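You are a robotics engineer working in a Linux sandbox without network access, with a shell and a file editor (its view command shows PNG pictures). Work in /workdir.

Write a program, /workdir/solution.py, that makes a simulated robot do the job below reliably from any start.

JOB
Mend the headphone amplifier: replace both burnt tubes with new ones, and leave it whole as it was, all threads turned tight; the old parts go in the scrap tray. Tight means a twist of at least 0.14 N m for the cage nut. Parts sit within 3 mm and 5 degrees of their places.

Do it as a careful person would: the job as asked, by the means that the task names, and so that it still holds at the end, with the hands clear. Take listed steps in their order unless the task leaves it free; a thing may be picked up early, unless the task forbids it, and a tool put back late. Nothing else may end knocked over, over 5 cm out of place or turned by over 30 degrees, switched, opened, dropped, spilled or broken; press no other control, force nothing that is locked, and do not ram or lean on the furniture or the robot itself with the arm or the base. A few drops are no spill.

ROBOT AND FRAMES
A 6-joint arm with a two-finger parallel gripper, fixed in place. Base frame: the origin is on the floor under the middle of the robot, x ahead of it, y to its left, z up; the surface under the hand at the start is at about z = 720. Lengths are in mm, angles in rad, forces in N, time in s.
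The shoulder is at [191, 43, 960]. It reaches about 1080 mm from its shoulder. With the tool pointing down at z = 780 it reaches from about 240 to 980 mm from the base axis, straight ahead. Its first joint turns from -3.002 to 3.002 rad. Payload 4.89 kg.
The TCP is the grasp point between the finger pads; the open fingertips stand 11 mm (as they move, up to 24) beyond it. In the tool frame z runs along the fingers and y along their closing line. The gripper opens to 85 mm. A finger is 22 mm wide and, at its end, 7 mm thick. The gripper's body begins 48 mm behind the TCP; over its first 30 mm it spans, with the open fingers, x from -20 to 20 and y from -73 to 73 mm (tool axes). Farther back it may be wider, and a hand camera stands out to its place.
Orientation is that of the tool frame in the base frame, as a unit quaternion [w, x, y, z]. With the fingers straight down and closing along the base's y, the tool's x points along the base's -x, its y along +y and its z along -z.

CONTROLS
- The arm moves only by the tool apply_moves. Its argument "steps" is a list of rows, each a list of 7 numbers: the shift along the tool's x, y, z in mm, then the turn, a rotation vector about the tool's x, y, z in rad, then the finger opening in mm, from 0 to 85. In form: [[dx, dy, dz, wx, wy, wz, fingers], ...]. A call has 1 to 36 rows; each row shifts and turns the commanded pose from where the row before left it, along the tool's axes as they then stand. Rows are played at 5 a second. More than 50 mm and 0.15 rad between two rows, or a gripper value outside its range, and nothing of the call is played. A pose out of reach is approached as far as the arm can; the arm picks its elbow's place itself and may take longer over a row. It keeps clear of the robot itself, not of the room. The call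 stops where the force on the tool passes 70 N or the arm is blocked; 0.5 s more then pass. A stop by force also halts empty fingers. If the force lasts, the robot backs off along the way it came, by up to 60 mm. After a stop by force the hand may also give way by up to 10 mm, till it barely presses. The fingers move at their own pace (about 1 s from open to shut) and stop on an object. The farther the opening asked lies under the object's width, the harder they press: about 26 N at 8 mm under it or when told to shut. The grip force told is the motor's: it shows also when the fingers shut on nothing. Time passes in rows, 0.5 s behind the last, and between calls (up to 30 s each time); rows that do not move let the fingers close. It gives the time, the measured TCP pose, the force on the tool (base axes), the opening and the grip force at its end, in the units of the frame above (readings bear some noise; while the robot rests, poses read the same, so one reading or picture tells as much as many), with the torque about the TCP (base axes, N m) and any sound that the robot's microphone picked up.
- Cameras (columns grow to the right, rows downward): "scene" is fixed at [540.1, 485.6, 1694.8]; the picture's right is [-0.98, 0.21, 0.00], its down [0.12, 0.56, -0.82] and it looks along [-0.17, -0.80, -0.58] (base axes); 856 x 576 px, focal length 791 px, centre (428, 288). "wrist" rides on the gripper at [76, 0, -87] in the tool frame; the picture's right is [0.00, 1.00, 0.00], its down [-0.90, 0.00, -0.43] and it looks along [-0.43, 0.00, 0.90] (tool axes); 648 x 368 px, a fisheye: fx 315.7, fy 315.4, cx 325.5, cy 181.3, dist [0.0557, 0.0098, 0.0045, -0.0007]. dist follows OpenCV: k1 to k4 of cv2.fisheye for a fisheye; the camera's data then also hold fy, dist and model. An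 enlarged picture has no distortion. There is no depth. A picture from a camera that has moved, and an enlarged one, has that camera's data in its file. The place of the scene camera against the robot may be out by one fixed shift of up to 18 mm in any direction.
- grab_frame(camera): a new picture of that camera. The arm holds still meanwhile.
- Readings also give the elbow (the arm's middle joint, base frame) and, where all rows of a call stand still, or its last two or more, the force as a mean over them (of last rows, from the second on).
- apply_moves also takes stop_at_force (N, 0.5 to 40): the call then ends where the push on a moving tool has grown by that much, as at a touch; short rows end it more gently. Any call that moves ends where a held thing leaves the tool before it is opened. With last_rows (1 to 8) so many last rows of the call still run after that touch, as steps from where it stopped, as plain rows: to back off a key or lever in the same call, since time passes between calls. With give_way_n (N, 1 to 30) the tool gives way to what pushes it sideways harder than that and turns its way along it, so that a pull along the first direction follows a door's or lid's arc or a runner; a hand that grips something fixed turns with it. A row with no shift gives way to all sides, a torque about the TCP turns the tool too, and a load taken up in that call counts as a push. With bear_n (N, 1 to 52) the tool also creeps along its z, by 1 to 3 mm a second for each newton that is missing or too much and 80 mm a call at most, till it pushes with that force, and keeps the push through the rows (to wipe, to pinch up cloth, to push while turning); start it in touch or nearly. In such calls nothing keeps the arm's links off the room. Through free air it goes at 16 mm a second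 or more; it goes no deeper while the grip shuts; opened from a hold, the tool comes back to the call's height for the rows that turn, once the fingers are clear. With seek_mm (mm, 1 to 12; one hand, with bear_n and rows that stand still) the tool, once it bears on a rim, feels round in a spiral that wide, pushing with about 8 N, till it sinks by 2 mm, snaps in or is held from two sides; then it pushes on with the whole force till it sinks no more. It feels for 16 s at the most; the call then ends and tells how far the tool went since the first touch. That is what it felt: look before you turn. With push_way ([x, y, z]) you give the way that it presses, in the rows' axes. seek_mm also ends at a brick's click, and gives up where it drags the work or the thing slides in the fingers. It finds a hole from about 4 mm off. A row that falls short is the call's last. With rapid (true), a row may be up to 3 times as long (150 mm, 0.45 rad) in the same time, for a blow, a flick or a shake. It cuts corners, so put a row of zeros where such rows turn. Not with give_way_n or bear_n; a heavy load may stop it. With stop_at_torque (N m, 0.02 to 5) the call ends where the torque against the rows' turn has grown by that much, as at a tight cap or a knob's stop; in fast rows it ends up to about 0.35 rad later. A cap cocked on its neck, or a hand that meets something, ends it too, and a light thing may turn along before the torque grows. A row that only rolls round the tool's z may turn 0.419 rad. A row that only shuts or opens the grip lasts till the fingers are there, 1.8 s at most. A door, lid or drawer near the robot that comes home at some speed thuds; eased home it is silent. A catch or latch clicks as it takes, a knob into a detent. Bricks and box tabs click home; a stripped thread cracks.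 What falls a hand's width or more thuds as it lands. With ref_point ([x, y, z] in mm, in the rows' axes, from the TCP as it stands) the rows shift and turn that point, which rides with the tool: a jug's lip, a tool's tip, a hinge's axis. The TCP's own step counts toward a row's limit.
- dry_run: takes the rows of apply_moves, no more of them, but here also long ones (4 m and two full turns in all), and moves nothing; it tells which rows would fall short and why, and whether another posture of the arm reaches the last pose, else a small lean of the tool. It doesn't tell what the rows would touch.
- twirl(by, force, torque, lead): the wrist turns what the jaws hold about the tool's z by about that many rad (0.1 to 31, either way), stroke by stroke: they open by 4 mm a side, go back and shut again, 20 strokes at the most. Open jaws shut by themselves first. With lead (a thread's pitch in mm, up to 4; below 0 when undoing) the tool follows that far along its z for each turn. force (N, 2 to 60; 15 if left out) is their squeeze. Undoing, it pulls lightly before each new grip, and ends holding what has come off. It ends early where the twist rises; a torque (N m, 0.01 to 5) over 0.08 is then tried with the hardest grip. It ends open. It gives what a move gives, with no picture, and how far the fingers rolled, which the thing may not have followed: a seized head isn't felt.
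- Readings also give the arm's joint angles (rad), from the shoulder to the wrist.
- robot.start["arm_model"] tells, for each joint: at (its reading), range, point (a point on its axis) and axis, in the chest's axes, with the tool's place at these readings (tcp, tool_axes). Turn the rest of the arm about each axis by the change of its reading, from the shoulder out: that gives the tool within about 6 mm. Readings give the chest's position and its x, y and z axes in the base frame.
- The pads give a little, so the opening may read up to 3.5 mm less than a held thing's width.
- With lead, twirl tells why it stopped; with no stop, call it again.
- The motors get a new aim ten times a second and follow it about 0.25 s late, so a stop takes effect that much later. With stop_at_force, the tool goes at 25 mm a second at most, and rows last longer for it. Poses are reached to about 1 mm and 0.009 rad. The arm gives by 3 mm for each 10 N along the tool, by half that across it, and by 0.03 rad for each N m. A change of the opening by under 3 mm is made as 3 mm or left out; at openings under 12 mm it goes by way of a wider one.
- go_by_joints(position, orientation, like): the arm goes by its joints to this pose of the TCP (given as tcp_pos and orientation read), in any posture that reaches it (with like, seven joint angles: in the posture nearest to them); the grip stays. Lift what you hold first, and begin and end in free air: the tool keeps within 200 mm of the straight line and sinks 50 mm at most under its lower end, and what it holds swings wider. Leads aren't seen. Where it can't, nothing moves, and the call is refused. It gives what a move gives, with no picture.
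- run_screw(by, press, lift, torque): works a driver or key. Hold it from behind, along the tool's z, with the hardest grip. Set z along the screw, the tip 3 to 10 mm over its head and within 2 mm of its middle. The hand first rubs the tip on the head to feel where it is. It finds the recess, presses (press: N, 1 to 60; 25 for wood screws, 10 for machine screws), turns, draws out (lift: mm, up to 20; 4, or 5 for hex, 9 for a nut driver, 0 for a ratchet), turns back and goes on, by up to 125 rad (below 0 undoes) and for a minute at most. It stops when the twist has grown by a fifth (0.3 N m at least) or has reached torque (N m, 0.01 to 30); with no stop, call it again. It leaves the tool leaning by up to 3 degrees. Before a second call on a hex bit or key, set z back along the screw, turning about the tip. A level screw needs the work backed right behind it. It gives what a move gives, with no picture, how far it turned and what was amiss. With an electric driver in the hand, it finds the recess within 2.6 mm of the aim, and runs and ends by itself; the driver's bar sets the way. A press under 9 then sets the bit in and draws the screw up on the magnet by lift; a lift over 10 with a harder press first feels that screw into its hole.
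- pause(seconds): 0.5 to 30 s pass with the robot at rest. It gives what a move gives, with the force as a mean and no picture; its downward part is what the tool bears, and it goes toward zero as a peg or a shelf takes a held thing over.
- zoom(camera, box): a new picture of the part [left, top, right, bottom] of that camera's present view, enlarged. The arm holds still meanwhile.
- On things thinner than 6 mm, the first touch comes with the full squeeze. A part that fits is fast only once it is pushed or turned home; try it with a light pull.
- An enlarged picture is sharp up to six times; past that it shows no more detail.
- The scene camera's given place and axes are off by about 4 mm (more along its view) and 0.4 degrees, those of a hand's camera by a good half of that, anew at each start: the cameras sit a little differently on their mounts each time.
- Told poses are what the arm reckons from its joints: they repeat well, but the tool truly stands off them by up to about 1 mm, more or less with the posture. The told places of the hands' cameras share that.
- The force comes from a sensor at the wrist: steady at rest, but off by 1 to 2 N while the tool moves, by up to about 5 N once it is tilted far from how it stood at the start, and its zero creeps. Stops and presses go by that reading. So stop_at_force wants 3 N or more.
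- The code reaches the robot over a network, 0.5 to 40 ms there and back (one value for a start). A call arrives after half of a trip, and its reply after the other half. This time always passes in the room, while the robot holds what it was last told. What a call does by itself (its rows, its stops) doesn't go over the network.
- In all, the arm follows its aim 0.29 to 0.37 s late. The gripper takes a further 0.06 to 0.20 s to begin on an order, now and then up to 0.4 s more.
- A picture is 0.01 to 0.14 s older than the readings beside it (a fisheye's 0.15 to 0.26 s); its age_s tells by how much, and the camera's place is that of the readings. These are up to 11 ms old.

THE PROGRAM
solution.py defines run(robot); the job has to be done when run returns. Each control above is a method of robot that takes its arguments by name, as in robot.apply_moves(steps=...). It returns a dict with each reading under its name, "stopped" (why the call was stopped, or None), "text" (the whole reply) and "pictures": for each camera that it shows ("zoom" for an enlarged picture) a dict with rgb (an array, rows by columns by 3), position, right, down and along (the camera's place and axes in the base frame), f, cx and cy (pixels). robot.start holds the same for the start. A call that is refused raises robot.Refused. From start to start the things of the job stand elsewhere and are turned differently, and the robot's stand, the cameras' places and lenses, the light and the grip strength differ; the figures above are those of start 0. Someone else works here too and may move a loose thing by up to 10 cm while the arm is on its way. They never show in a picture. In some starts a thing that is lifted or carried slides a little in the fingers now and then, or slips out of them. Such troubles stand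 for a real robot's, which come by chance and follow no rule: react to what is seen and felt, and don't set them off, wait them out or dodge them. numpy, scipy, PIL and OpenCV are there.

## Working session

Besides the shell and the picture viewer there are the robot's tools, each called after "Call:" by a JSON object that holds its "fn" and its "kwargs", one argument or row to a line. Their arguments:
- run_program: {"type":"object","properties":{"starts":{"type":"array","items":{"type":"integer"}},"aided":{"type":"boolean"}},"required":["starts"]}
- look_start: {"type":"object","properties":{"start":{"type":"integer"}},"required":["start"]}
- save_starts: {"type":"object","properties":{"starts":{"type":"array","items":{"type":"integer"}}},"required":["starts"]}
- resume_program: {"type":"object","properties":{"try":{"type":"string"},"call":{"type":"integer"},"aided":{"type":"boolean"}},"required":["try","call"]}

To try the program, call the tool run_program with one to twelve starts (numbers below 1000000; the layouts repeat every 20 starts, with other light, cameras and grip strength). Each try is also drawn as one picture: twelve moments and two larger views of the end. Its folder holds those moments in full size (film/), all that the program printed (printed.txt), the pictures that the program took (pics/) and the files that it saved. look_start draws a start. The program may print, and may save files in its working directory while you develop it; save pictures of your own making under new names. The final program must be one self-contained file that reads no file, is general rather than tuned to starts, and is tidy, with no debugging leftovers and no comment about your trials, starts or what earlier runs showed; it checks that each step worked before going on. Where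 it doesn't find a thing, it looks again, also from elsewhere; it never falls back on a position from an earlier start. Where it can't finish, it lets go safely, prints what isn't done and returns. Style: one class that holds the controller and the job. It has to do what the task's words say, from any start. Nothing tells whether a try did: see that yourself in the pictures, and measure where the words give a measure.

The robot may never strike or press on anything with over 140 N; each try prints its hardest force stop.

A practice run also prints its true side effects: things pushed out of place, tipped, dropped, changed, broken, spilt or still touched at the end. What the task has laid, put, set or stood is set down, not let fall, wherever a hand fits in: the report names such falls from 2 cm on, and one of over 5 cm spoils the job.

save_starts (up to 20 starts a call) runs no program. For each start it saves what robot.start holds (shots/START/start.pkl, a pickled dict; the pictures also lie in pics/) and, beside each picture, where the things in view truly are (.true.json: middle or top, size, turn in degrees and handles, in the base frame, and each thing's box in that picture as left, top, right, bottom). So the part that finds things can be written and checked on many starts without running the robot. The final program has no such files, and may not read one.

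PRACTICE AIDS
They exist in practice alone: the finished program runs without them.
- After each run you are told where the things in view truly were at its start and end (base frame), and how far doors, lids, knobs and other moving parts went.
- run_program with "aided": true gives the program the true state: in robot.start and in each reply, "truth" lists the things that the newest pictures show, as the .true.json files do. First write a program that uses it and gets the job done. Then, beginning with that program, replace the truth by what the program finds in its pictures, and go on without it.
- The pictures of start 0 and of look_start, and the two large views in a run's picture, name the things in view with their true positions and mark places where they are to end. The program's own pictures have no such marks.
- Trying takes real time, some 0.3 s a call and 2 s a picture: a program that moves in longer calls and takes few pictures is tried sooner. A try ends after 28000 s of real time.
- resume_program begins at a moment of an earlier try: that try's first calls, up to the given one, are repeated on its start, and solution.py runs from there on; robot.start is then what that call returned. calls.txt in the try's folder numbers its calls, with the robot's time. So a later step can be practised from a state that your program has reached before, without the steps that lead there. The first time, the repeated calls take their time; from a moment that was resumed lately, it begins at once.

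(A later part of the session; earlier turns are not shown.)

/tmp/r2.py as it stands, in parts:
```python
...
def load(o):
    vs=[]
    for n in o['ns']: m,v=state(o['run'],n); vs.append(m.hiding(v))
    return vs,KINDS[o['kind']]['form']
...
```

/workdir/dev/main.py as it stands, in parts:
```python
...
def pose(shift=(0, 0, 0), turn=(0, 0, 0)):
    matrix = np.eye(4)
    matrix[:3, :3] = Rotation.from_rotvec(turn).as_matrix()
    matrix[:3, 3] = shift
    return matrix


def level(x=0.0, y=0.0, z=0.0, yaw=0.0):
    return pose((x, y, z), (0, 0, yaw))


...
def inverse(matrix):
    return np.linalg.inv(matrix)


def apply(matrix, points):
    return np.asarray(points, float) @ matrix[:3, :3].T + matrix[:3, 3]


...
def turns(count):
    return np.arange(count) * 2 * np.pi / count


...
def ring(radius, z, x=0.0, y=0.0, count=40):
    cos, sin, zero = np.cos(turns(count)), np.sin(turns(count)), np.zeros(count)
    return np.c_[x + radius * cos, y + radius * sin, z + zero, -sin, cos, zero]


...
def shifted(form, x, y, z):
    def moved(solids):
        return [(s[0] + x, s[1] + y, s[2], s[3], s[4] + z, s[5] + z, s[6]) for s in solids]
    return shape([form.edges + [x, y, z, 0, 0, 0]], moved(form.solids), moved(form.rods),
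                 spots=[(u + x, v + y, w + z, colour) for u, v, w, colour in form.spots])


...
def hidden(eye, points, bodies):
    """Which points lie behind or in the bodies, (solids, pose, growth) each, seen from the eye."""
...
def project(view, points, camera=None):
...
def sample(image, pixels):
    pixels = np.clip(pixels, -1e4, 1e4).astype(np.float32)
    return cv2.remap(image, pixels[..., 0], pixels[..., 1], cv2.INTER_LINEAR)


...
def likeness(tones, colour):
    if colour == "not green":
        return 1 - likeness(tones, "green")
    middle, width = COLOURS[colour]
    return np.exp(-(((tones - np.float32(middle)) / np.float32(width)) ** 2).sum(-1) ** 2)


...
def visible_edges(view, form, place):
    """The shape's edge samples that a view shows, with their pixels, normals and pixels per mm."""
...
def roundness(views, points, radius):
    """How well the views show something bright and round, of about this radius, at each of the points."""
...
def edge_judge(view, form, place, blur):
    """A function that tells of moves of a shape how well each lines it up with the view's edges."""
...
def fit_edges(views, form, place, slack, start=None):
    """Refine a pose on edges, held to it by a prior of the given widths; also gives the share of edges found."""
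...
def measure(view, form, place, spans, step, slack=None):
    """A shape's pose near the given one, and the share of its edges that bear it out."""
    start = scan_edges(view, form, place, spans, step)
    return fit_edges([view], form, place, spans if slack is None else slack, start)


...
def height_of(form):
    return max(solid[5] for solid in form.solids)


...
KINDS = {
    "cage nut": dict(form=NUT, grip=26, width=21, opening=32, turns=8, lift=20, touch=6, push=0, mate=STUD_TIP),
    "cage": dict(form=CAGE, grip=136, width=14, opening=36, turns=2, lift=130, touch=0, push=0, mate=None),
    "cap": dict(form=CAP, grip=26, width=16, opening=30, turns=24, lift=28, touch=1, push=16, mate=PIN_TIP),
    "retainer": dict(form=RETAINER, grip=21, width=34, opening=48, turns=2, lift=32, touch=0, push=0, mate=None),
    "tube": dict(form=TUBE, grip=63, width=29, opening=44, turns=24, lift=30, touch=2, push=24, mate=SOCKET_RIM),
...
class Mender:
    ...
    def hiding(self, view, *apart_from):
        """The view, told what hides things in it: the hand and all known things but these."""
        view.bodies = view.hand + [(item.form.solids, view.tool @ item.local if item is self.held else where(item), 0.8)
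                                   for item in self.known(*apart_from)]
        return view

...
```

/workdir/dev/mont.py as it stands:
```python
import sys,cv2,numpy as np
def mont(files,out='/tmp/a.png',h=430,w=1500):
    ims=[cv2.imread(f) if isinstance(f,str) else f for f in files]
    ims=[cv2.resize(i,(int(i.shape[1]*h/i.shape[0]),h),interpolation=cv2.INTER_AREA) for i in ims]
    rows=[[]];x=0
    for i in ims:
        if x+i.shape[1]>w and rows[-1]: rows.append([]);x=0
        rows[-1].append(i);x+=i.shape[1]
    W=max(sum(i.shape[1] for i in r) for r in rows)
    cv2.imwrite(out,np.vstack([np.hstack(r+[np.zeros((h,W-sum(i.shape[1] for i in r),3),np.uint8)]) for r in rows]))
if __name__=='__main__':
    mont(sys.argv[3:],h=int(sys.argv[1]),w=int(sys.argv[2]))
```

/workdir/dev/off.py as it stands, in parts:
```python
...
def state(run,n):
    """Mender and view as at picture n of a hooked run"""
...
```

```bash
cd /workdir; sed -n 860,1220p dev/main.py
```

```text
                 for chart, top in ((self.off_clutter, CLUTTER), (self.off_tall - 25, TALL))]
        spare, lean = min(arm.spare, posture(raised(tool, 60)).spare), np.linalg.norm(arm.lean)
        return (3 * (np.maximum(16 - np.array(gaps), 0) ** 2).sum() + 3 * max(20 - spare, 0) ** 2
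                + 1e5 * (abs(arm.roll) > ROLL - 0.4 * lean or abs(arm.bearing) > SWEEP or arm.spare < 0)
                + 12 * abs(arm.roll - self.roll) + 300 * lean)

    # ------------------------------------------------------------ seeing

    def known(self, *apart_from):
        """The things whose place is known."""
        def placed(item):
            return item.local is not None and (not item.lost if item.holder is None else placed(item.holder))
        return [item for item in self.things if placed(item) and not any(item is other for other in apart_from)]

    def family(self, item):
        return [item] + [other for other in self.things if other.holder is item]

    def assembly(self, item):
        """A thing's shape with all that sits on it."""
        return joined([item.form] + [shifted(part.form, *part.local[:3, 3]) for part in self.family(item)[1:]])

    def look(self, at=None, size=216):
        """A picture from the hand camera, enlarged round a point if one is given."""
        if at is None:
            picture = self.robot.grab_frame(camera="wrist")["pictures"]["wrist"]
        else:
            middle = np.clip(project(self.lens, at, self.tool @ self.lens.camera), size / 2, self.lens.size - size / 2)
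            box_ = np.r_[middle - size / 2, middle + size / 2].tolist()
            picture = self.robot.zoom(camera="wrist", box=box_)["pictures"]["zoom"]
        self.green = table_green(picture) if self.green is None else self.green
        view = make_view(picture, self.mount, 120.0 if self.green is None else self.green)
        view.tool, view.hand = self.tool, [(gripper(self.gap), self.tool, 0.8)]
        return view

    def hiding(self, view, *apart_from):
        """The view, told what hides things in it: the hand and all known things but these."""
        view.bodies = view.hand + [(item.form.solids, view.tool @ item.local if item is self.held else where(item), 0.8)
                                   for item in self.known(*apart_from)]
        return view

    def confirm(self, item, view, guess, span=7):
        """Fit a free-standing thing near a guess, and take that as its place if edges and colours bear it out."""
        form = self.assembly(item)
        self.hiding(view, *self.family(item))
        place, share = measure(view, form, guess, [span, span, 0, 0, 0, span / 120 * (item.turns < 3)], 1.5)
        seen = share > 0.45 and colour_match(view, form, place) + max(share - 0.6, 0) > 0.6
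        if seen and (item.local is None or shift_between(item.local, place) > 2):
            item.local = place
        return seen

    def search(self, item, views, centre, radius):
        """Search the views for a free-standing thing on the table."""
        if item.turns > 2:
            yaws = [0.0]
        elif item.local is None:
            yaws = turns(120)
        else:
            yaws = yaw_of(item.local) + np.linspace(-1.5, 1.5, 61)
        for view in views:
            view.bodies = view.hand + ([(self.held.form.solids, view.tool @ self.held.local, 2)] if self.held else [])
        taken = [where(other) for other in self.known(*self.family(item), self.held)]
        guess = colour_search(views, self.assembly(item).spots, (*centre, TABLE), radius, yaws, taken)
        nearest = sorted(views, key=lambda view: np.linalg.norm(project(view, guess[:3, 3]) - view.size * [0.5, 0.4]))
        return any(self.confirm(item, view, guess, 12) for view in nearest[:2])

    def find(self, item):
        """See where a free-standing thing is now, from here or else from higher up; gives the last view."""
        view = self.look()
        if self.confirm(item, view, item.local):
            return view
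        x, y = item.local[:2, 3] - BASE
        views = []
        for turn in (0, -0.25, 0.25):
            self.cross(outlook(np.arctan2(y, x) + turn, np.clip(np.hypot(x, y), 380, 720), 1130))
            views.append(self.look())
            if (self.confirm(item, views[-1], item.local)
                    or self.search(item, views, item.local[:2, 3], 130 + 50 * len(views))):
                return views[-1]
        raise RuntimeError(f"the {item.name} was not found")

    def chart(self, view):
        """Which cells of the table's map a view shows green, and which it shows covered by something unknown."""
        rows, columns = np.indices(CELLS)
        pixels = project(view, np.dstack([CORNER + CELL * np.dstack([columns, rows]), np.full(CELLS, TABLE)]))
        green = likeness(sample(view.tone, pixels), "green") > 0.3
        bodies = view.hand + [(item.form.solids, where(item), 9) for item in self.known()]
        other = ~green * sample(unhidden(view, bodies), pixels)
        return green & in_picture(view, pixels), cv2.morphologyEx(other, cv2.MORPH_OPEN, np.ones((3, 3))) > 0

    def survey(self):
        """Find amplifier, stand and tray from high above, and map the free table top."""
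        x, y = self.tool[:2, 3] - BASE
        bearing, views = np.arctan2(y, x), []
        self.go(within_reach(raised(self.aim, max(0, 1200 - self.aim[2, 3]))))
        for turn in (0, -0.7, 0.7, -1.4, 1.4):
            self.go(outlook(bearing + turn, 560, 1230))
            views.append(self.look())
            if self.search(self.amplifier, views[-1:], self.tool[:2, 3], 520):
                break
        else:
            raise RuntimeError("the amplifier was not found")
        x, y = self.amplifier.local[:2, 3] - BASE
        side = np.sign(self.tool[1, 3] - self.amplifier.local[1, 3]) or 1
        for turn in (0.45, 0, -0.45):
            self.go(outlook(np.arctan2(y, x) + side * turn, 640, 1230))
            views.append(self.look())
        for item in (self.amplifier, self.tray, self.stand):
            if not self.search(item, views, self.amplifier.local[:2, 3], 150 if item is self.amplifier else 650):
                raise RuntimeError(f"the {item.name} was not found")
        self.map_table(views)

    def map_table(self, views):
        """Note which cells of the table top are free, and how far each is from the edge and from unknown things."""
        green, other = np.any([self.chart(view) for view in views], axis=0)
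        _, labels, facts, _ = cv2.connectedComponentsWithStats(green.astype(np.uint8), connectivity=4)
        largest = np.argwhere(labels == 1 + facts[1:, cv2.CC_STAT_AREA].argmax())[:, ::-1].astype(np.int32)
        top = cv2.fillConvexPoly(np.zeros(CELLS, np.uint8), cv2.convexHull(largest), 1)
        clutter = cv2.morphologyEx(top * (other & ~green), cv2.MORPH_OPEN, np.ones((5, 5)))
        outlines = cv2.findContours(clutter, cv2.RETR_EXTERNAL, cv2.CHAIN_APPROX_SIMPLE)[0]
        large = [one for one in outlines if CELL * max(cv2.minAreaRect(one)[1]) > LARGE]
        tall = cv2.drawContours(np.zeros(CELLS, np.uint8), large, -1, 1, cv2.FILLED)
        self.free, self.inland = green & (top > 0), depth_in(top)
        self.off_clutter, self.off_tall = -depth_in(clutter), -depth_in(tall)

    def calibrate(self):
        """Learn how the camera truly sits on the hand from three views of the closed amplifier."""
        form, sightings = self.assembly(self.amplifier), []
        for yaw in (np.pi / 2, np.pi, 0):
            self.cross(self.amplifier.local @ level(z=280, yaw=yaw) @ DOWN)
            view = self.hiding(self.look(apply(self.amplifier.local, (0, 10, 157)), 340), *self.family(self.amplifier))
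            place, share = measure(view, form, self.amplifier.local, [10, 10, 4, 0, 0, 0.03], 1.6,
                                   [10, 10, 4, 0.01, 0.01, 0.03])
            if share < 0.5:
                self.find(self.amplifier)
                raise RuntimeError("the amplifier was not where it had been seen")
            sightings.append((view, visible_edges(view, form, place)))
        change, place, misfit = solve_mount(sightings, self.amplifier.local)
        if misfit > 0.6:
            raise RuntimeError("the views of the amplifier do not agree")
        self.mount = self.mount @ change
        self.amplifier.local = level(*place[:2, 3], TABLE, yaw_of(place))

    def check_hold(self, view):
        """See how the held part lies between the fingers: it may have slid or tilted."""
        part = self.held
        view.bodies = view.hand
        middle = height_of(part.form) * 0.8
        form, place = shifted(part.form, 0, 0, -middle), where(part) @ level(z=middle)
        across = 4.9 if part.turns > 2 else 2.1
        start = scan_edges(view, form, raised(place, -2.8), [across, across, 7, 0, 0, 0], 0.7)
        place, share = fit_edges([view], form, place, [3, 3, 5, 0.01, 0.02, 0.01 * (part.turns < 3)], start)
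        if share > 0.5:
            part.local = inverse(self.tool) @ place @ level(z=-middle)
        return share > 0.5

    def look_at(self, part, place):
        """An enlarged picture of a part at a pose and of what lies round it."""
        return self.look(apply(place, 0.6 * height_of(part.form) * UP), 216 if part.turns > 2 else 350)

    def inspect(self, part):
        """From just above, see that a part is where it is thought to be, and note its exact place."""
        view = self.hiding(self.look_at(part, where(part)), part)
        place, share = measure(view, part.form, where(part), [4, 4, 0, 0, 0, 0.03 * (part.turns < 3)], 0.8)
        if share < 0.45:
            raise RuntimeError(f"the {part.name} is not where it should be")
        part.local = part.local @ inverse(where(part)) @ place

    def circle(self, place, z, size=None):
        """Pictures of a place from four sides and from a height, enlarged if a size is given."""
        over, views = level(*place[:2, 3], z), []
        for roll in np.array([2.3, 0.8, -0.8, -2.3]) * (np.sign(self.roll) or 1):
            self.cross(over @ level(yaw=posture(over @ DOWN).bearing - roll) @ level(-60) @ DOWN)
            views.append(self.hiding(self.look(place[:3, 3], size) if size else self.look()))
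        return views

    def locate(self, part):
        """Look at where a large part was lost, and see how it lies."""
        views = self.circle(level(*part.local[:2, 3], TABLE + 60), 1060, 340)
        for view in views:
            view.bodies = view.hand + [(TRAY.solids, self.tray.local, 2)]
        bodies, share, place = [(item.form.solids, where(item), -1) for item in self.known()], 0.0, None
        for radius, attitude in itertools.product((90, 220), part.attitudes):
            if share < 0.7:
                share, place = max((share, place), tumbled(views, attitude, part.local, radius, bodies),
                                   key=lambda found: found[0])
        if share < 0.5:
            raise RuntimeError(f"the {part.name} was not found after it fell")
        return place @ pose((0, 0, 8), (np.pi, 0, 0)) if part is self.retainer and place[2, 2] < 0 else place

    def dropped_back(self, part):
        """Tells whether a lost round part has dropped onto its seat or its first place, and if so notes it there."""
        holder, local = min((self.amplifier, part.seat), part.home,
                            key=lambda rest: apart(where(rest[0]) @ rest[1], part.local))
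        place = raised(where(holder) @ local, part.touch)
        if apart(place, part.local) > 60:
            return False
        views = self.circle(place, place[2, 3] + height_of(part.form) + 180, 140)
        start = scan_edges(views[0], part.form, place, [2, 2, 6, 0, 0, 0], 0.8)
        place, share = fit_edges(views, part.form, place, [2, 2, 5, 0.03, 0.03, 0], start)
        if share > 0.5:
            part.holder, part.local = holder, level(*apply(inverse(where(holder)), place[:3, 3]))
        return share > 0.5

    def table_spots(self, part):
        """Places on the table that have the colour of a lost nut or cap, the likeliest first."""
        views, taken = self.circle(part.local, 1060), [where(item) for item in self.known()]
        region = (self.inland > 5) & (self.off_clutter > -12) & (self.off_tall > 6)
        while True:
            taken.append(colour_search(views, SMALL_PART, (*part.local[:2, 3], TABLE), 350, [0.0], taken, region))
            yield taken[-1]

    def perches(self, part):
        """Places on the flat tops of known things that show the outline of a lost nut or cap, the likeliest first."""
        views = self.circle(level(*part.local[:2, 3], TABLE + 60), 1060, 340)
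        tops = np.vstack([
            apply(where(item), np.mgrid[2 - half_x:half_x - 1:2, 2 - half_y:half_y - 1:2, :1].reshape(3, -1).T
                  + [x, y, high])
            for item in self.known() for x, y, half_x, half_y, _, high, is_round in item.form.solids
            if min(half_x, half_y) > 10 and not is_round])
        scores = np.concatenate([roundness(views, chunk + 8 * UP, part.width / 2 + 1)
                                 for chunk in np.array_split(tops, 10)])
        while True:
            best = tops[scores.argmax()]
            scores[np.linalg.norm(tops - best, axis=1) < 14] = -1
            yield level(*best)

    def locate_small(self, part):
        """Look closely at the places where a lost nut or cap may be, and see how it lies."""
        sources, share, place = (self.table_spots(part), self.perches(part)), 0.0, None
        for source in sources * 5:
            if share < 0.6:
                spot = next(source)
                share, place = max((share, place), resting(self.circle(spot, spot[2, 3] + 220, 120), part.form, spot),
                                   key=lambda found: found[0])
        if share < 0.39:
            raise RuntimeError(f"the {part.name} was not found")
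        return place

    # ------------------------------------------------------------ handling

    def approach(self, item, plan):
        """Go over the tool pose that a plan gives, and see from there that the thing it rests on has not moved."""
        for _ in range(4):
            before = item.local
            self.cross(plan(), stoop=True)
            self.find(item)
            if shift_between(before, item.local) < 10:
                return
        raise RuntimeError(f"the {item.name} keeps moving")

    def best_grip(self, part):
        """The least awkward grip, as a tool pose in the part's frame. A leaning hand reaches farther with a tube."""
        place = where(part)
        height = max(part.grip, TABLE + 1.5 + finger_reach(part.width) - place[2, 3])
        goal = self.tray if any(part is tube for tube in self.burnt) else self.amplifier
        spare = posture(raised(goal.local, 110) @ DOWN).spare
        options = []
        for lean in (0, -0.13, 0.13, -0.26, 0.26, -0.4, 0.4) if part.form is TUBE else (0,):
            for yaw in turns(part.turns):
                grip = level(z=height, yaw=yaw) @ pose(turn=(0, lean, 0)) @ DOWN
                short = max(40 - spare + WRIST * lean, 0)
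                stuck = part.turns < 3 and abs(posture(self.amplifier.local @ grip).roll) > ROLL
                options.append((self.strain(place @ grip, part.opening, part) + short ** 2 + 1e4 * stuck, grip))
        return min(options, key=lambda option: option[0])[1]

    def hemmed_in(self, part):
        return self.strain(part.local @ self.best_grip(part), part.opening, part) > CRAMPED

    def reach_for(self, part):
        """Find a part and bring the open jaws round it."""
        self.opening, before = part.opening, where(part)
        self.approach(part.holder or part, lambda: where(part) @ self.best_grip(part))
        if part.holder is None and apart(before, part.local) > 10 and self.hemmed_in(part):
            raise RuntimeError(f"the {part.name} has been moved close to something")
        grip = self.best_grip(part)
        hover = height_of(part.form) + 55 - grip[2, 3]
        self.go(self.above(where(part) @ grip), within_reach(raised(where(part) @ grip, hover)))
        self.inspect(part)
        target = where(part) @ grip
        self.settle(raised(target, height_of(part.form) + finger_reach(part.opening) + 8 - grip[2, 3]))
        self.feel(target[2, 3] - self.aim[2, 3], 6, step=4)
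        if self.tool[2, 3] - target[2, 3] > 3:
            raise RuntimeError(f"the fingers met something over the {part.name}")

    def shut_on(self, part):
        """Shut the jaws on a part, and on two flats if it is a nut."""
        self.jaws(0)
        if abs(self.gap - part.width) > 3:
            raise RuntimeError(f"the jaws did not shut on the {part.name}")
        askew, way = FACE / 2 - np.arccos(min(self.gap / CORNERS, 1)), -np.sign(self.roll) or 1
        for turn in (askew, FACE - 2 * askew):
            if part.form is NUT and self.gap > FLATS + 0.7 and turn > 0.05:
                self.jaws(part.opening)
                self.play(self.rolling(way * turn) + [self.row()] * 2)
                self.jaws(0)

    def pick(self, part):
        """Take a part off the amplifier, out of the stand or up from the table."""
        self.reach_for(part)
        place, lift = where(part), 15 if part.holder is None else part.lift
        if part.form is NUT and part.holder is self.amplifier:
            self.unscrew(part)
            place[2, 3] = self.tool[2, 3] - part.grip
        else:
            self.shut_on(part)
        if part.turns > 2:
            place = level(*place[:3, 3], posture(self.tool).yaw)
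        self.take_up(part, place, lift)

    def take_up(self, part, place, lift):
        """Lift the part that the jaws have shut on at a place."""
        part.holder, part.local = self.hand, inverse(self.tool) @ place
        self.held, self.grasp = part, self.gap
        if self.feel(lift, 30, step=4):
            raise RuntimeError(f"the {part.name} does not come free")

    def let_go(self, holder, place):
        """Leave the held part, which rests at a place on a holder or on the table, and draw the hand back."""
        part, self.held = self.held, None
        part.holder, part.local = holder, place if holder is None else inverse(where(holder)) @ place
        self.withdraw(part)

    def withdraw(self, part):
        """Open the jaws and draw the hand back from a part."""
        self.jaws(self.gap + PLAY)
        back = where(part)[2, 3] + height_of(part.form) + 58 - self.aim[2, 3]
        self.go(within_reach(self.aim @ level(z=-back)))

    def best_place(self, options):
        """Of (cost, pose) options for the held part, the pose that suits the hand best."""
        part = self.held
        return min(options, key=lambda o: o[0] + self.strain(o[1] @ inverse(part.local), self.gap + PLAY, part))[1]

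    def berths(self, part, rest, others):
        """For each way round, the best few places on the free table top for a part, with their costs."""
        blocked = (~self.free | (self.off_clutter < 30)).astype(np.uint8)
        for item, place in others:
            corners = (apply(place, points_in(item.form.solids, 100))[:, :2] - CORNER) / CELL
            hull = cv2.convexHull(np.rint(corners).astype(np.int32))
            margin = 60 if item is self.cage else 10 if item.turns > 2 and part.turns > 2 else 30
            cv2.fillConvexPoly(blocked, hull, 1)
            cv2.polylines(blocked, [hull], True, 1, int(2 * margin / CELL))
        room = -depth_in(blocked)
        spots = CORNER + 2 * CELL * np.argwhere(room[::2, ::2] > 10)[:, ::-1]
        radius, large = np.linalg.norm(spots - BASE, axis=1), part.turns < 3
        bearing = np.arctan2(*(spots - BASE).T[::-1]) - WRIST_SIDE / np.maximum(radius, 300)
        wrists = spots - WRIST_BACK * np.c_[np.cos(bearing), np.sin(bearing)] + WRIST_SIDE * np.c_[
            np.sin(bearing), -np.cos(bearing)]
        cost = (np.linalg.norm(spots - self.amplifier.local[:2, 3], axis=1) / 4
                + sum(0.5 * np.maximum(100 - on_map(self.off_tall, points), 0) ** 2 for points in (spots, wrists))
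                + 10 * np.maximum(np.maximum(400 - radius, radius - 790), 0)
                + 10 * np.maximum(radius * (np.abs(bearing) - SWEEP) + 110, 0)
                + 5 * np.maximum(60 + 70 * large - on_map(self.inland, spots), 0)
                + 0.6 * np.maximum(130 - on_map(np.minimum(self.inland, self.off_tall - 60), spots), 0))
        points = apply(rest, points_in(part.form.solids, 25))
        foot, rest = np.unique(points * [1, 1, 0], axis=0), raised(rest, -points[:, 2].min())
        options = []
        for yaw in turns(24):
            least = on_map(room, spots[:, None] + apply(level(yaw=yaw), foot)[:, :2]).min(1)
            total = (cost + 2 * large * np.maximum(80 - least, 0) + 0.5 * np.maximum(35 - least, 0) ** 2
                     + 20 * np.maximum(-least, 0) ** 2)
```

```bash
cd /workdir; sed -n 1220,1560p dev/main.py
```

```text
                     + 20 * np.maximum(-least, 0) ** 2)
            for _ in range(3):
                best = spots[total.argmin()]
                options.append((total.min(), level(*best, TABLE, yaw) @ rest))
                total += 1e4 * (np.linalg.norm(spots - best, axis=1) < 90)
        return options

    def parking(self):
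        """A place on the table for the held part that leaves room for the hand, and for the cage if it is to come."""
        part = self.held
        others = [(item, where(item)) for item in self.known(part)]
        if self.cage.holder is self.amplifier:
            others.append((self.cage, min(self.berths(self.cage, np.eye(4), others), key=lambda option: option[0])[1]))
        rest = self.rest_for(part)
        options = self.berths(part, rest, others)
        if part.turns > 2 and rest[2, 2] < 0.5:
            options = [(cost + self.best_hold(part, place)[0], place) for cost, place in options[::2]]
        return self.best_place(options)

    def rest_for(self, part):
        """The attitude nearest to upright in which the hand can set the held part down."""
        tool = inverse(part.local)
        if part.turns > 2:
            rests = [pose(turn=unit(tool[:3, 1] * [1, 1, 0]) * quarters * np.pi / 2) for quarters in (0, 1, -1, 2)]
            return next((rest for rest in rests if (rest @ tool)[2, 2] < -np.cos(0.85)), rests[0])
        lean = posture(tool).lean
        return pose(turn=-unit(lean) * max(np.linalg.norm(lean) - (LEAN if part is self.cage else 0.8), 0))

    def set_down(self, holder, place):
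        """Lower the held part until it stands at a place, and let it go."""
        part = self.held
        target = place @ inverse(part.local)
        self.go(self.above(target), within_reach(raised(target, 90)))
        if self.creep(raised(target, 22), 8):
            raise RuntimeError(f"the {part.name} met something on its way down")
        touched = self.feel(-42, 4)
        if not touched or where(part)[2, 3] - place[2, 3] > 13:
            raise RuntimeError(f"the {part.name} did not come to stand")
        self.let_go(holder, level(*where(part)[:2, 3], place[2, 3], yaw_of(place)))

    def park(self):
        """Stand the held part on the table, having seen from above that its place is free."""
        place = self.parking()
        for _ in range(3):
            self.cross(place @ inverse(self.held.local))
            view = self.look()
            rows, columns = np.indices(CELLS)
            near = np.hypot(*(CORNER + CELL * np.dstack([columns, rows]) - place[:2, 3]).transpose(2, 0, 1)) < 170
            self.free &= ~(self.chart(view)[1] & near)
            before, place = place, self.parking()
            if apart(before, place) < 40:
                break
        self.set_down(None, place)

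    def shelve(self):
        """Lay the thin retainer across the transformers, where the fingers can reach past its lower edge."""
        def target():
            return self.amplifier.local @ SHELF @ inverse(self.held.local)

        if self.strain(target(), self.gap + PLAY, self.held) > CRAMPED:
            self.park()
        else:
            self.approach(self.amplifier, target)
            self.set_down(self.amplifier, self.amplifier.local @ SHELF)

    def scrap(self):
        """Stand the held tube in the scrap tray."""
        def plan():
            options = [(abs(abs(y) - 35) + abs(x) + 3000 * any(
                apart(level(x, y), other.local) < 45 for other in self.family(self.tray)[1:]),
                self.tray.local @ level(x, y, 4, yaw)) for x in (-18, 0, 18) for y in (-50, -35, 0, 35, 50)
                for yaw in turns(12)]
            return self.best_place(options) @ inverse(self.held.local)

        self.approach(self.tray, plan)
        self.set_down(self.tray, plan() @ self.held.local)

    def mount_part(self):
        """Put the held part on its seat in the amplifier. Where it lands beside it, look again and try round it."""
        part, amplifier = self.held, self.amplifier
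        ways = 1 if part.turns < 3 else 24
        places = [amplifier.local @ part.seat @ level(yaw=yaw) for yaw in turns(ways)]
        wound_back = [200 * posture(place @ inverse(part.local)).roll * (part.form is NUT) for place in places]
        seat = inverse(amplifier.local) @ self.best_place(zip(wound_back, places))

        def target():
            return amplifier.local @ seat @ inverse(part.local)

        self.approach(amplifier, target)
        if part is self.cage:
            self.aim_at(part)
            self.settle(self.above(target()))
            if self.feel(target()[2, 3] + 36 - self.aim[2, 3], 8, step=5):
                raise RuntimeError("the cage met something on its way down")
        for offset in SEEK:
            self.go(raised(target(), 50 if part.form is TUBE else 36))
            self.aim_at(part)
            self.settle(raised(pose((*offset, 0)) @ target(), 24))
            if self.lower_onto(part, seat):
                return
            self.feel(target()[2, 3] + 24 - self.aim[2, 3], 20, step=4)
        raise RuntimeError(f"the {part.name} does not go on")

    def aim_at(self, part):
        """Measure the held part and the amplifier under it in one picture."""
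        amplifier = self.amplifier
        view = self.look_at(part, raised(where(part), -10))
        self.check_hold(view)
        self.hiding(view, *self.family(amplifier))
        place, share = measure(view, self.assembly(amplifier), amplifier.local, [3, 3, 0, 0, 0, 0], 0.8,
                               [1, 1, 0, 0, 0, 0.002])
        if share < 0.3:
            raise RuntimeError("the amplifier is not where it should be")
        if part.mate:
            mate = shifted(part.mate, part.seat[0, 3], 0, 0)
            closer, share = measure(self.hiding(view, amplifier), mate, place, [1.2, 1.2, 0, 0, 0, 0], 0.4)
            place = closer if share > 0.5 else place
        amplifier.local = place

    def lower_onto(self, part, seat):
        """Lower the held part onto its seat, make it fast and let it go; tells whether it went home."""
        place = self.amplifier.local @ seat

        def height():
            return where(part)[2, 3] - place[2, 3]

        self.feel(-height() - 4, 4)
        if height() > part.touch + 2.5:
            self.feel(-height() - 4, 8)
        if height() > part.touch + 2.5:
            self.check_hold(self.look_at(part, where(part)))
        if height() > part.touch + 3.5:
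            return False
        if part.form is NUT:
            return self.screw_on(part)
        if part.push and not self.press_home(part):
            return False
        self.let_go(self.amplifier, self.amplifier.local @ part.seat)
        return True

    def press_home(self, part):
        """Push until the part snaps in, or holds against a light pull."""
        for force in (part.push, part.push + 9):
            reply = self.feel(-force / 2 - 6, force, step=1.5)
            if reply and "snap" in str(reply.get("heard")) or self.feel(4, 3, step=1):
                return True
            self.feel(-8, 4)
        return False

    def recover(self, part):
        """Find a lost part; if it lies askew, on something or hemmed in, set it on the open table and look again."""
        if part.turns > 2 and not self.held and self.dropped_back(part):
            return
        if part.form is TUBE:
            raise RuntimeError(f"the {part.name} has fallen")
        points = points_in(part.form.solids, 300)
        for _ in range(6):
            if self.held:
                self.park()
            part.local = self.locate_small(part) if part.turns > 2 else self.locate(part)
            if np.abs(apply(part.local, points[points[:, 2] == 0])[:, 2] - TABLE).max() < 3:
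                part.local = level(*part.local[:2, 3], TABLE, yaw_of(part.local))
                if not self.hemmed_in(part):
                    return
            self.rescue(part)
        raise RuntimeError(f"the {part.name} could not be set straight")

    def best_hold(self, part, place):
        """The least awkward grip on a part that lies askew: its cost, the tool's pose and the jaws' opening."""
        options = []
        for (tips, width, cost), yaw in itertools.product(part.holds, turns(2)):
            tool = place @ tips @ level(z=finger_reach(width), yaw=yaw) @ DOWN
            if np.linalg.norm(posture(tool).lean) < 0.9:
                cost += sum(self.strain(tool @ level(z=-back), width + 9, part) for back in (0, 25))
                cost += sum(2000 for snag in self.snags if apart(snag, tool) < 8 and snag[:3, 2] @ tool[:3, 2] > 0.98)
                options.append((cost, tool, width + 9))
        if not options:
            raise RuntimeError(f"the {part.name} lies so that it cannot be gripped")
        return min(options, key=lambda option: option[0])

    def rescue(self, part):
        """Take up a part however it lies. The burnt tubes go first if they hem it in."""
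        cost, target, self.opening = self.best_hold(part, part.local)
        if part is self.retainer and cost > 2000 and self.burnt[-1].holder is self.amplifier and (
                part.local[2, 3] < TABLE + 85):
            for tube in self.burnt:
                self.move(tube, self.scrap)
            return
        self.cross(target @ level(z=-70))
        self.go(within_reach(target @ level(z=-70)))
        if not self.creep(target @ level(z=-25), 6):
            self.creep(target, 6, step=3)
        width = self.opening - 9
        if np.linalg.norm(self.tool[:3, 3] - target[:3, 3]) < 7:
            if part.turns > 2:
                self.feel(-4, 3, step=0.8)
            self.jaws(0)
        if abs(self.gap - width) > 3:
            self.snags.append(target)
            raise RuntimeError(f"the jaws did not get hold of the {part.name}")
        self.take_up(part, part.local, 100)

    # ------------------------------------------------------------ threads

    def regrip(self, nut, way, height):
        """Open the jaws, roll back by whole flats, centre them at a height over the nut's seat and shut them."""
        self.jaws(nut.opening - 2)
        self.play(self.rolling(-way * FACE * ((ROLL + way * self.roll) // FACE)) + [self.row()])
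        miss = apply(inverse(self.tool), where(nut)[:3, 3] + (nut.grip + height) * UP)
        if np.linalg.norm(miss) > 0.9:
            self.play([[*miss, 0, 0, 0, self.opening]])
        self.shut_on(nut)

    def unscrew(self, nut):
        """Turn the nut off stroke by stroke, until a light pull lifts it."""
        height = 0.0
        for _ in range(13):
            self.regrip(nut, -1, height)
            stroke = ROLL + self.roll
            self.play(self.rolling(-stroke, PITCH))
            height += PITCH * stroke / (2 * np.pi)
            if not self.feel(6, 4, step=1):
                return
        raise RuntimeError("the cage nut does not come off")

    def screw_on(self, nut):
        """Start the nut on its stud and turn it tight; tells whether the thread caught."""
        self.play(self.rolling(ROLL - self.roll, PITCH, 0.3), bear_n=4)
        caught = self.feel(5, 3.5, step=1)
        if not caught:
            self.feel(10, 10)
            return False
        self.held, nut.holder, nut.local = None, self.amplifier, nut.seat
        nut.twist = self.tighten(nut)
        self.withdraw(nut)
        return True

    def tighten(self, nut):
        """Run the nut down in long strokes, then turn it in short steps until it is tight; gives the twist it took."""
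        height, zeros, twists, snug = nut.touch - PITCH, [], [0.0], 0
        for _ in range(60):
            if not zeros or self.roll > ROLL - 0.15:
                self.regrip(nut, 1, height)
                height = max(height - PITCH * (ROLL - self.roll) / (2 * np.pi), 0)
                zeros.append(self.twist)
            if snug:
                self.play(self.rolling(0.07) + [self.row()] * 2)
                twists.append(self.twist - np.median(zeros))
                if twists[-1] > TWIST or np.greater(twists, ENOUGH).sum() >= 3:
                    return max(twists)
                snug = 4 if twists[-1] > 0.06 else snug - 1
            else:
                stopped = self.play(self.rolling(ROLL - self.roll, PITCH), stop_at_torque=0.08)["stopped"]
                snug = 4 if stopped or self.twist - np.median(zeros) > 0.06 else 0
        raise RuntimeError("the cage nut does not come tight")

    # ------------------------------------------------------------ the job

    def persist(self, step, tries=4):
        """Do a step; after a mishap, get the hand clear and do it again."""
        for attempt in range(tries):
            try:
                if attempt:
                    self.draw_back()
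                return step()
            except RuntimeError as mishap:
                if attempt == tries - 1:
                    raise
                print(f"Trying again: {mishap}.")

    def draw_back(self):
        """Ease the hand out of wherever it is."""
        if not self.held:
            self.jaws(min(max(self.gap + 12, 32), 85))
        rise = min(self.above(self.aim)[2, 3] - self.aim[2, 3] + 2, 130)
        with contextlib.suppress(RuntimeError):
            self.creep(within_reach(self.aim @ level(z=-rise)), 30)

    def move(self, part, put):
        """Take a part from wherever it is, put it somewhere and see that it is there."""
        def step():
            try:
                if part.lost:
                    self.recover(part)
                    part.lost = False
                if self.held is not part:
                    self.pick(part)
                put()
                if part.holder is not self.tray:
                    self.inspect(part)
            except RuntimeError:
                if self.held is not part and (part.turns < 3 or part.holder is None):
                    part.holder, part.local, part.lost = None, where(part), True
                raise
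        if part.holder is not self.tray:
            self.persist(step, 8)

    def mend(self):
        """Do the whole job in the leaflet's order, and tell how it ended."""
        steps = ([("take off a cage nut", nut, self.park) for nut in self.nuts]
                 + [("take off the cage", self.cage, self.park)]
                 + [("take off a cap", cap, self.park) for cap in self.caps]
                 + [("take off the retainer", self.retainer, self.shelve)]
                 + [("scrap a burnt tube", tube, self.scrap) for tube in self.burnt]
                 + [("fit a new tube", tube, self.mount_part) for tube in self.new]
                 + [("refit the retainer", self.retainer, self.mount_part)]
                 + [("refit a cap", cap, self.mount_part) for cap in self.caps]
                 + [("refit the cage", self.cage, self.mount_part)]
                 + [("tighten a cage nut", nut, self.mount_part) for nut in self.nuts])
        try:
            self.persist(self.survey, 2)
            self.persist(self.calibrate)
            while steps:
                self.move(*steps[0][1:])
                steps.pop(0)
            print("Done. The cage nuts took {:.2f} and {:.2f} N m.".format(*(nut.twist for nut in self.nuts)))
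        except (RuntimeError, self.robot.Refused) as mishap:
            print(f"Stopped: {mishap}. Not done: {', '.join(step[0] for step in steps)}.")
        self.retire()

    def retire(self):
        """Put down what is still held and take the hand away."""
        try:
            self.draw_back()
            if self.held:
                self.persist(self.park)
            self.go(within_reach(raised(self.above(self.aim), 100)))
        except (RuntimeError, self.robot.Refused) as mishap:
            print(f"The hand could not be cleared: {mishap}.")


def run(robot):
    Mender(robot).mend()
```

```bash
cd /workdir; cat /tmp/ds.py; cat dev/off.py; python3 - <<'E'
import pickle,collections
D=pickle.load(open('/tmp/ds.pkl','rb'))
print(len(D)); print(D[0])
print(collections.Counter((o['kind'],bool(o['truth']),round(o['spot'][2]-720)) for o in D))
E
nproc
```

```text
import sys,re,glob,pickle,numpy as np
sys.path.insert(0,'/workdir/dev')
from off import *
out=[]
for f in sorted(glob.glob('/workdir/runs/02[023]_*/log.txt')):
    run=f.split('/')[-2]; nums=sorted(int(x[-8:-4]) for x in glob.glob(f'/workdir/runs/{run}/v*.pkl')); kind=None; seen=set()
    for l in open(f):
        if '> locate_small' in l: kind='cage nut' if 'nut' in l else 'cap'
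        if 'RESTING' not in l: continue
        n=int(l.split()[0]); ns=[k for k in nums if k<=n][-4:]
        vals=[float(x) for x in re.findall(r'-?\d+\.\d*',l.split('share')[1])]; old=vals[0]; foot=np.array(vals[1:4]); ax=np.array(vals[4:7])
        S=[pickle.load(open(f'/workdir/runs/{run}/v{k:04d}.pkl','rb')) for k in ns]
        A=np.zeros((3,3)); b=np.zeros(3)
        for s in S:
            p=np.array(s['pic']['position']); a=np.array(s['pic']['along']); a/=np.linalg.norm(a); M=np.eye(3)-np.outer(a,a); A+=M; b+=M@p
        spot=np.median([s['tool'][:3,3]-60*s['tool'][:3,0] for s in S],0)
        m,_=state(run,ns[-1]); tops=[720.]+[where(i)[2,3]+s[5] for i in m.known() for s in i.form.solids if not s[6] and min(s[2:4])>10]
        z=min(tops,key=lambda z:abs(z+8-(foot+7.5*ax)[2])); spot[2]=z
        known=[apply(where(t),(0,0,7.5)) for t in m.known() if t.name==kind]
        T=[t for s in S for t in s['truth'] if t['name'].endswith(kind) and 'centre' in t and np.linalg.norm(np.array(t['centre'])-spot-8*UP)<17]
        key=(kind,*np.round(spot/4))
        if key in seen and not T: continue
        if T and (key,T[0]['tilt'],T[0]['yaw']) in seen: continue
        seen.add(key)
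        if T: seen.add((key,T[0]['tilt'],T[0]['yaw']))
        out.append(dict(run=run,ns=ns,kind=kind,spot=spot,old=old,truth=T[0] if T else None,oldax=ax))
pickle.dump(out,open('/tmp/ds.pkl','wb')); print(len(out),sum(o['truth'] is not None for o in out))
from collections import Counter
print(Counter((o['kind'],int(round(o['truth']['tilt']/10)*10)) for o in out if o['truth']))
print([ (np.array(o['truth']['centre'])-o['spot']).round() for o in out if o['truth']][:8])
import sys,pickle,cv2,time,glob,numpy as np
sys.path.insert(0,'/workdir/dev')
import main as V
from main import *
from mont import mont
np.set_printoptions(precision=2,suppress=True,linewidth=190)
class Fake:
    Refused=KeyError
    def __init__(s): s.start=pickle.load(open('/workdir/shots/0/start.pkl','rb'))
def old(m,run,tag):
    d=pickle.load(open(f'/workdir/runs/{run}/x_{tag}.pkl','rb')); d['rgb']=cv2.imread(f'/workdir/runs/{run}/x_{tag}.png')[:,:,::-1]
    T=np.eye(4); T[:3,:3]=d['R']; T[:3,3]=d['p']; m.hand.local=m.aim=T; m.gap=d['gap']
    if m.green is None: m.green=table_green(d)
    v=make_view(d,m.mount,m.green); v.hand=[(gripper(d['gap']),T,.8)]; v.truth=d['truth']; v.rgb=d['rgb']; return v
def state(run,n):
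    """Mender and view as at picture n of a hooked run"""
    f=glob.glob(f'/workdir/runs/{run}*')[0]; s=pickle.load(open(f'{f}/v{n:04d}.pkl','rb')); m=Mender(Fake())
    d=dict(s['pic']); d['rgb']=cv2.imread(f'{f}/v{n:04d}.jpg')[:,:,::-1]
    m.hand.local=m.aim=s['tool']; m.gap=s['gap']; m.mount=s['mount']; m.green=s['green']; m.opening=s['opening']; m.roll=s['roll']
    m.free=np.unpackbits(s['free'])[:CELLS[0]*CELLS[1]].reshape(CELLS)>0; m.elbow_room=s['room'].astype(np.float32); cl=np.uint8(s['room']==0); m.off_clutter=-depth_in(cl); m.off_tall=-depth_in(cv2.drawContours(np.zeros(CELLS,np.uint8),[o for o in cv2.findContours(cl,cv2.RETR_EXTERNAL,cv2.CHAIN_APPROX_SIMPLE)[0] if CELL*max(cv2.minAreaRect(o)[1])>LARGE],-1,1,cv2.FILLED))
    m.inland=CELL*cv2.distanceTransform(cv2.fillConvexPoly(np.zeros(CELLS,np.uint8),cv2.convexHull(np.argwhere(m.free)[:,::-1].astype(np.int32)),1),cv2.DIST_L2,3)
    for t,(nm,h,l,lost) in zip(m.things,s['things']):
        t.holder=None if h is None else m.hand if h=='hand' else m.things[h]; t.local=l; t.lost=lost
        if h=='hand': m.held=t
    v=make_view(d,m.mount,m.green); v.tool=m.tool; v.hand=[(gripper(m.gap),m.tool,.8)]; v.truth=s['truth']; v.rgb=d['rgb']; return m,v
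def draw(v,items,k=1,spots=False):
    im=cv2.resize(np.ascontiguousarray(v.rgb[:,:,::-1]).astype(np.uint8),None,fx=k,fy=k,interpolation=cv2.INTER_CUBIC)
    for form,place in items:
        p,px,n,sc=visible_edges(v,form,place)
        if len(p):
            off,w=edge_offsets(v,px,n,np.maximum(.45*sc,1.65))
            for q,o,ww,s in zip(px,off,w,sc):
                cv2.circle(im,tuple(np.round(((q+.5)*k-.5)*8).astype(int)),10,(0,255,0) if ww>.5 and abs(o)<.65*max(.45*s,1.65) else (0,0,255),-1,cv2.LINE_AA,3)
        if spots:
            for s in form.spots:
                q=project(v,apply(place,[s[:3]])); l=likeness(sample(v.tone,q[None])[0,0],s[3])
                cv2.circle(im,tuple(np.round((q[0]+.5)*k).astype(int)),4,(255,255,0) if l>.5 else (255,0,255),1)
    return im
def tr(v,name): return [t for t in v.truth if t['name']==name and 'centre' in t]
281
{'run': '020_start1', 'ns': [75, 77, 79, 81], 'kind': 'cage nut', 'spot': array([170.15649902, 457.64871499, 720.        ]), 'old': 0.86, 'truth': {'name': 'cage nut', 'centre': [168.0, 458.0, 727.0], 'size': [22.0, 22.0, 15.0], 'yaw': -38.0, 'tilt': 0, 'foot_top_z': [720.0, 735.0]}, 'oldax': array([ 0., -0.,  1.])}
Counter({('cage nut', False, 4): 60, ('cap', False, 0): 58, ('cage nut', True, 0): 32, ('cap', True, 0): 29, ('cage nut', False, 45): 27, ('cap', False, 45): 15, ('cap', False, 132): 13, ('cap', True, 132): 10, ('cage nut', False, 157): 9, ('cage nut', True, 4): 8, ('cage nut', True, 157): 6, ('cage nut', False, 0): 6, ('cap', True, 45): 4, ('cage nut', False, 96): 2, ('cap', False, 110): 1, ('cap', True, 96): 1})
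2
```

```bash
cd /workdir; cat > /tmp/r3.py <<'E'
import sys,re,time,pickle; sys.path.insert(0,'/workdir/dev')
from off import *
def leaning(views, form, near, K=3):
    points = apply(near, np.mgrid[-9:9.1:1.5, -9:9.1:1.5, 6:17:2].reshape(3, -1).T)
    centre = points[roundness(views, points, form.solids[0][2] + 1).argmax()]
    moves = np.c_[np.mgrid[-3:3.1:1.5, -3:3.1:1.5, -3:3.1:1.5].reshape(3, -1).T, np.zeros((125, 3))]
    starts = []
    for tilt, yaw in itertools.product((0.4, 0.95), turns(12)):
        place = level(*centre, yaw) @ pose(turn=(tilt, 0, 0))
        scores = sum(edge_judge(view, form, place, 0.8)(moves) for view in views)
        starts.append((scores.max(), place @ pose(moves[scores.argmax(), :3])))
    out=[]
    for _, place in sorted(starts, key=lambda start: -start[0])[:K]:
        for _ in range(2):
            place = fit_edges(views, form, place, [3, 3, 3, 0.3, 0.3, 0])[0]
        out.append(place)
    return out
def cands(views, form, near):
    middle, found = height_of(form) / 2, []
    form = shifted(form, 0, 0, -middle)
    standing = [('s',near @ level(z=middle) @ pose(turn=(roll, 0, 0)), [7, 7, 0, 0, 0, 0]) for roll in (0, np.pi)]
    lying = [('l',near @ level(z=form.solids[0][2], yaw=yaw) @ pose(turn=(np.pi / 2, 0, 0)), [7, 0, 7, 0, 0.2, 0]) for yaw in turns(16)]
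    lean=[('t',p,[1.2,1.2,1.2,0,0,0]) for p in leaning(views,form,near)]
    for tag,rest, spans in standing + lying+lean:
        places, shares = zip(*(measure(view, form, rest, spans, 1.2) for view in views))
        counts = np.array([len(visible_edges(view, form, place)[0]) for view, place in zip(views, places)])
        place = places[np.argmax(shares * counts)]
        place,joint = fit_edges(views, form, place, spans)
        metal=[]
        for v in views:
            c=place[:3,3]; px=project(v,c[None]); r=0.6*form.solids[0][2]*v.focal[0]/np.linalg.norm(c-v.camera[:3,3])
            if not hidden(v.camera[:3,3],c[None],v.bodies)[0]:
                pp=px+np.vstack([ring(r*k,0,count=12)[:,:2] for k in (.4,.8,1.1)])
                t=sample(v.tone,pp[None])[0]; metal.append([likeness(t,k).mean() for k in ('metal','red','green','dark')])
        found.append(dict(tag=tag,score=(np.array(shares) - 0.4) @ counts, share=shares @ counts / max(counts.sum(), 100),joint=joint,count=counts.sum(), place=place,col=np.mean(metal,0) if metal else np.zeros(4)))
    return found
if __name__=='__main__':
    D=pickle.load(open('/tmp/ds.pkl','rb')); k=int(sys.argv[1]); R={}
    for i,o in enumerate(D):
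        if i%2!=k: continue
        vs=[]
        for n in o['ns']: m,v=state(o['run'],n); vs.append(m.hiding(v))
        spot=o['spot'].copy()
        if abs(spot[2]-724)<.5 and (np.abs(apply(inverse(m.tray.local),spot)[:2])>(55,85)).any(): spot[2]=720
        t=time.time(); R[i]=(spot,cands(vs,KINDS[o['kind']]['form'],level(*spot))); print(i,'%.1f'%(time.time()-t),flush=True)
    pickle.dump(R,open(f'/tmp/r3_{k}.pkl','wb'))
E
export OMP_NUM_THREADS=1 OPENBLAS_NUM_THREADS=1; (timeout 3000 python3 /tmp/r3.py 0 > /tmp/r3_0.log 2>&1 &) ; (timeout 3000 python3 /tmp/r3.py 1 > /tmp/r3_1.log 2>&1 &); sleep 90; tail -n 3 /tmp/r3_?.log
```

```text
==> /tmp/r3_0.log <==
10 9.9
12 11.1
14 11.2

==> /tmp/r3_1.log <==
11 10.1
13 11.3
15 9.3
```

```bash
sleep 570; tail -qn 1 /tmp/r3_?.log
```

```text
128 11.3
127 11.1
```

```bash
sleep 570; tail -qn 1 /tmp/r3_?.log
```

```text
252 11.1
249 10.0
```

```bash
while pgrep -f r3.py >/dev/null && [ $((n+=1)) -lt 110 ]; do sleep 5; [ -f /tmp/r3_0.pkl -a -f /tmp/r3_1.pkl ] && break; done; tail -qn 1 /tmp/r3_?.log
```

```text
280 9.8
279 7.9
```

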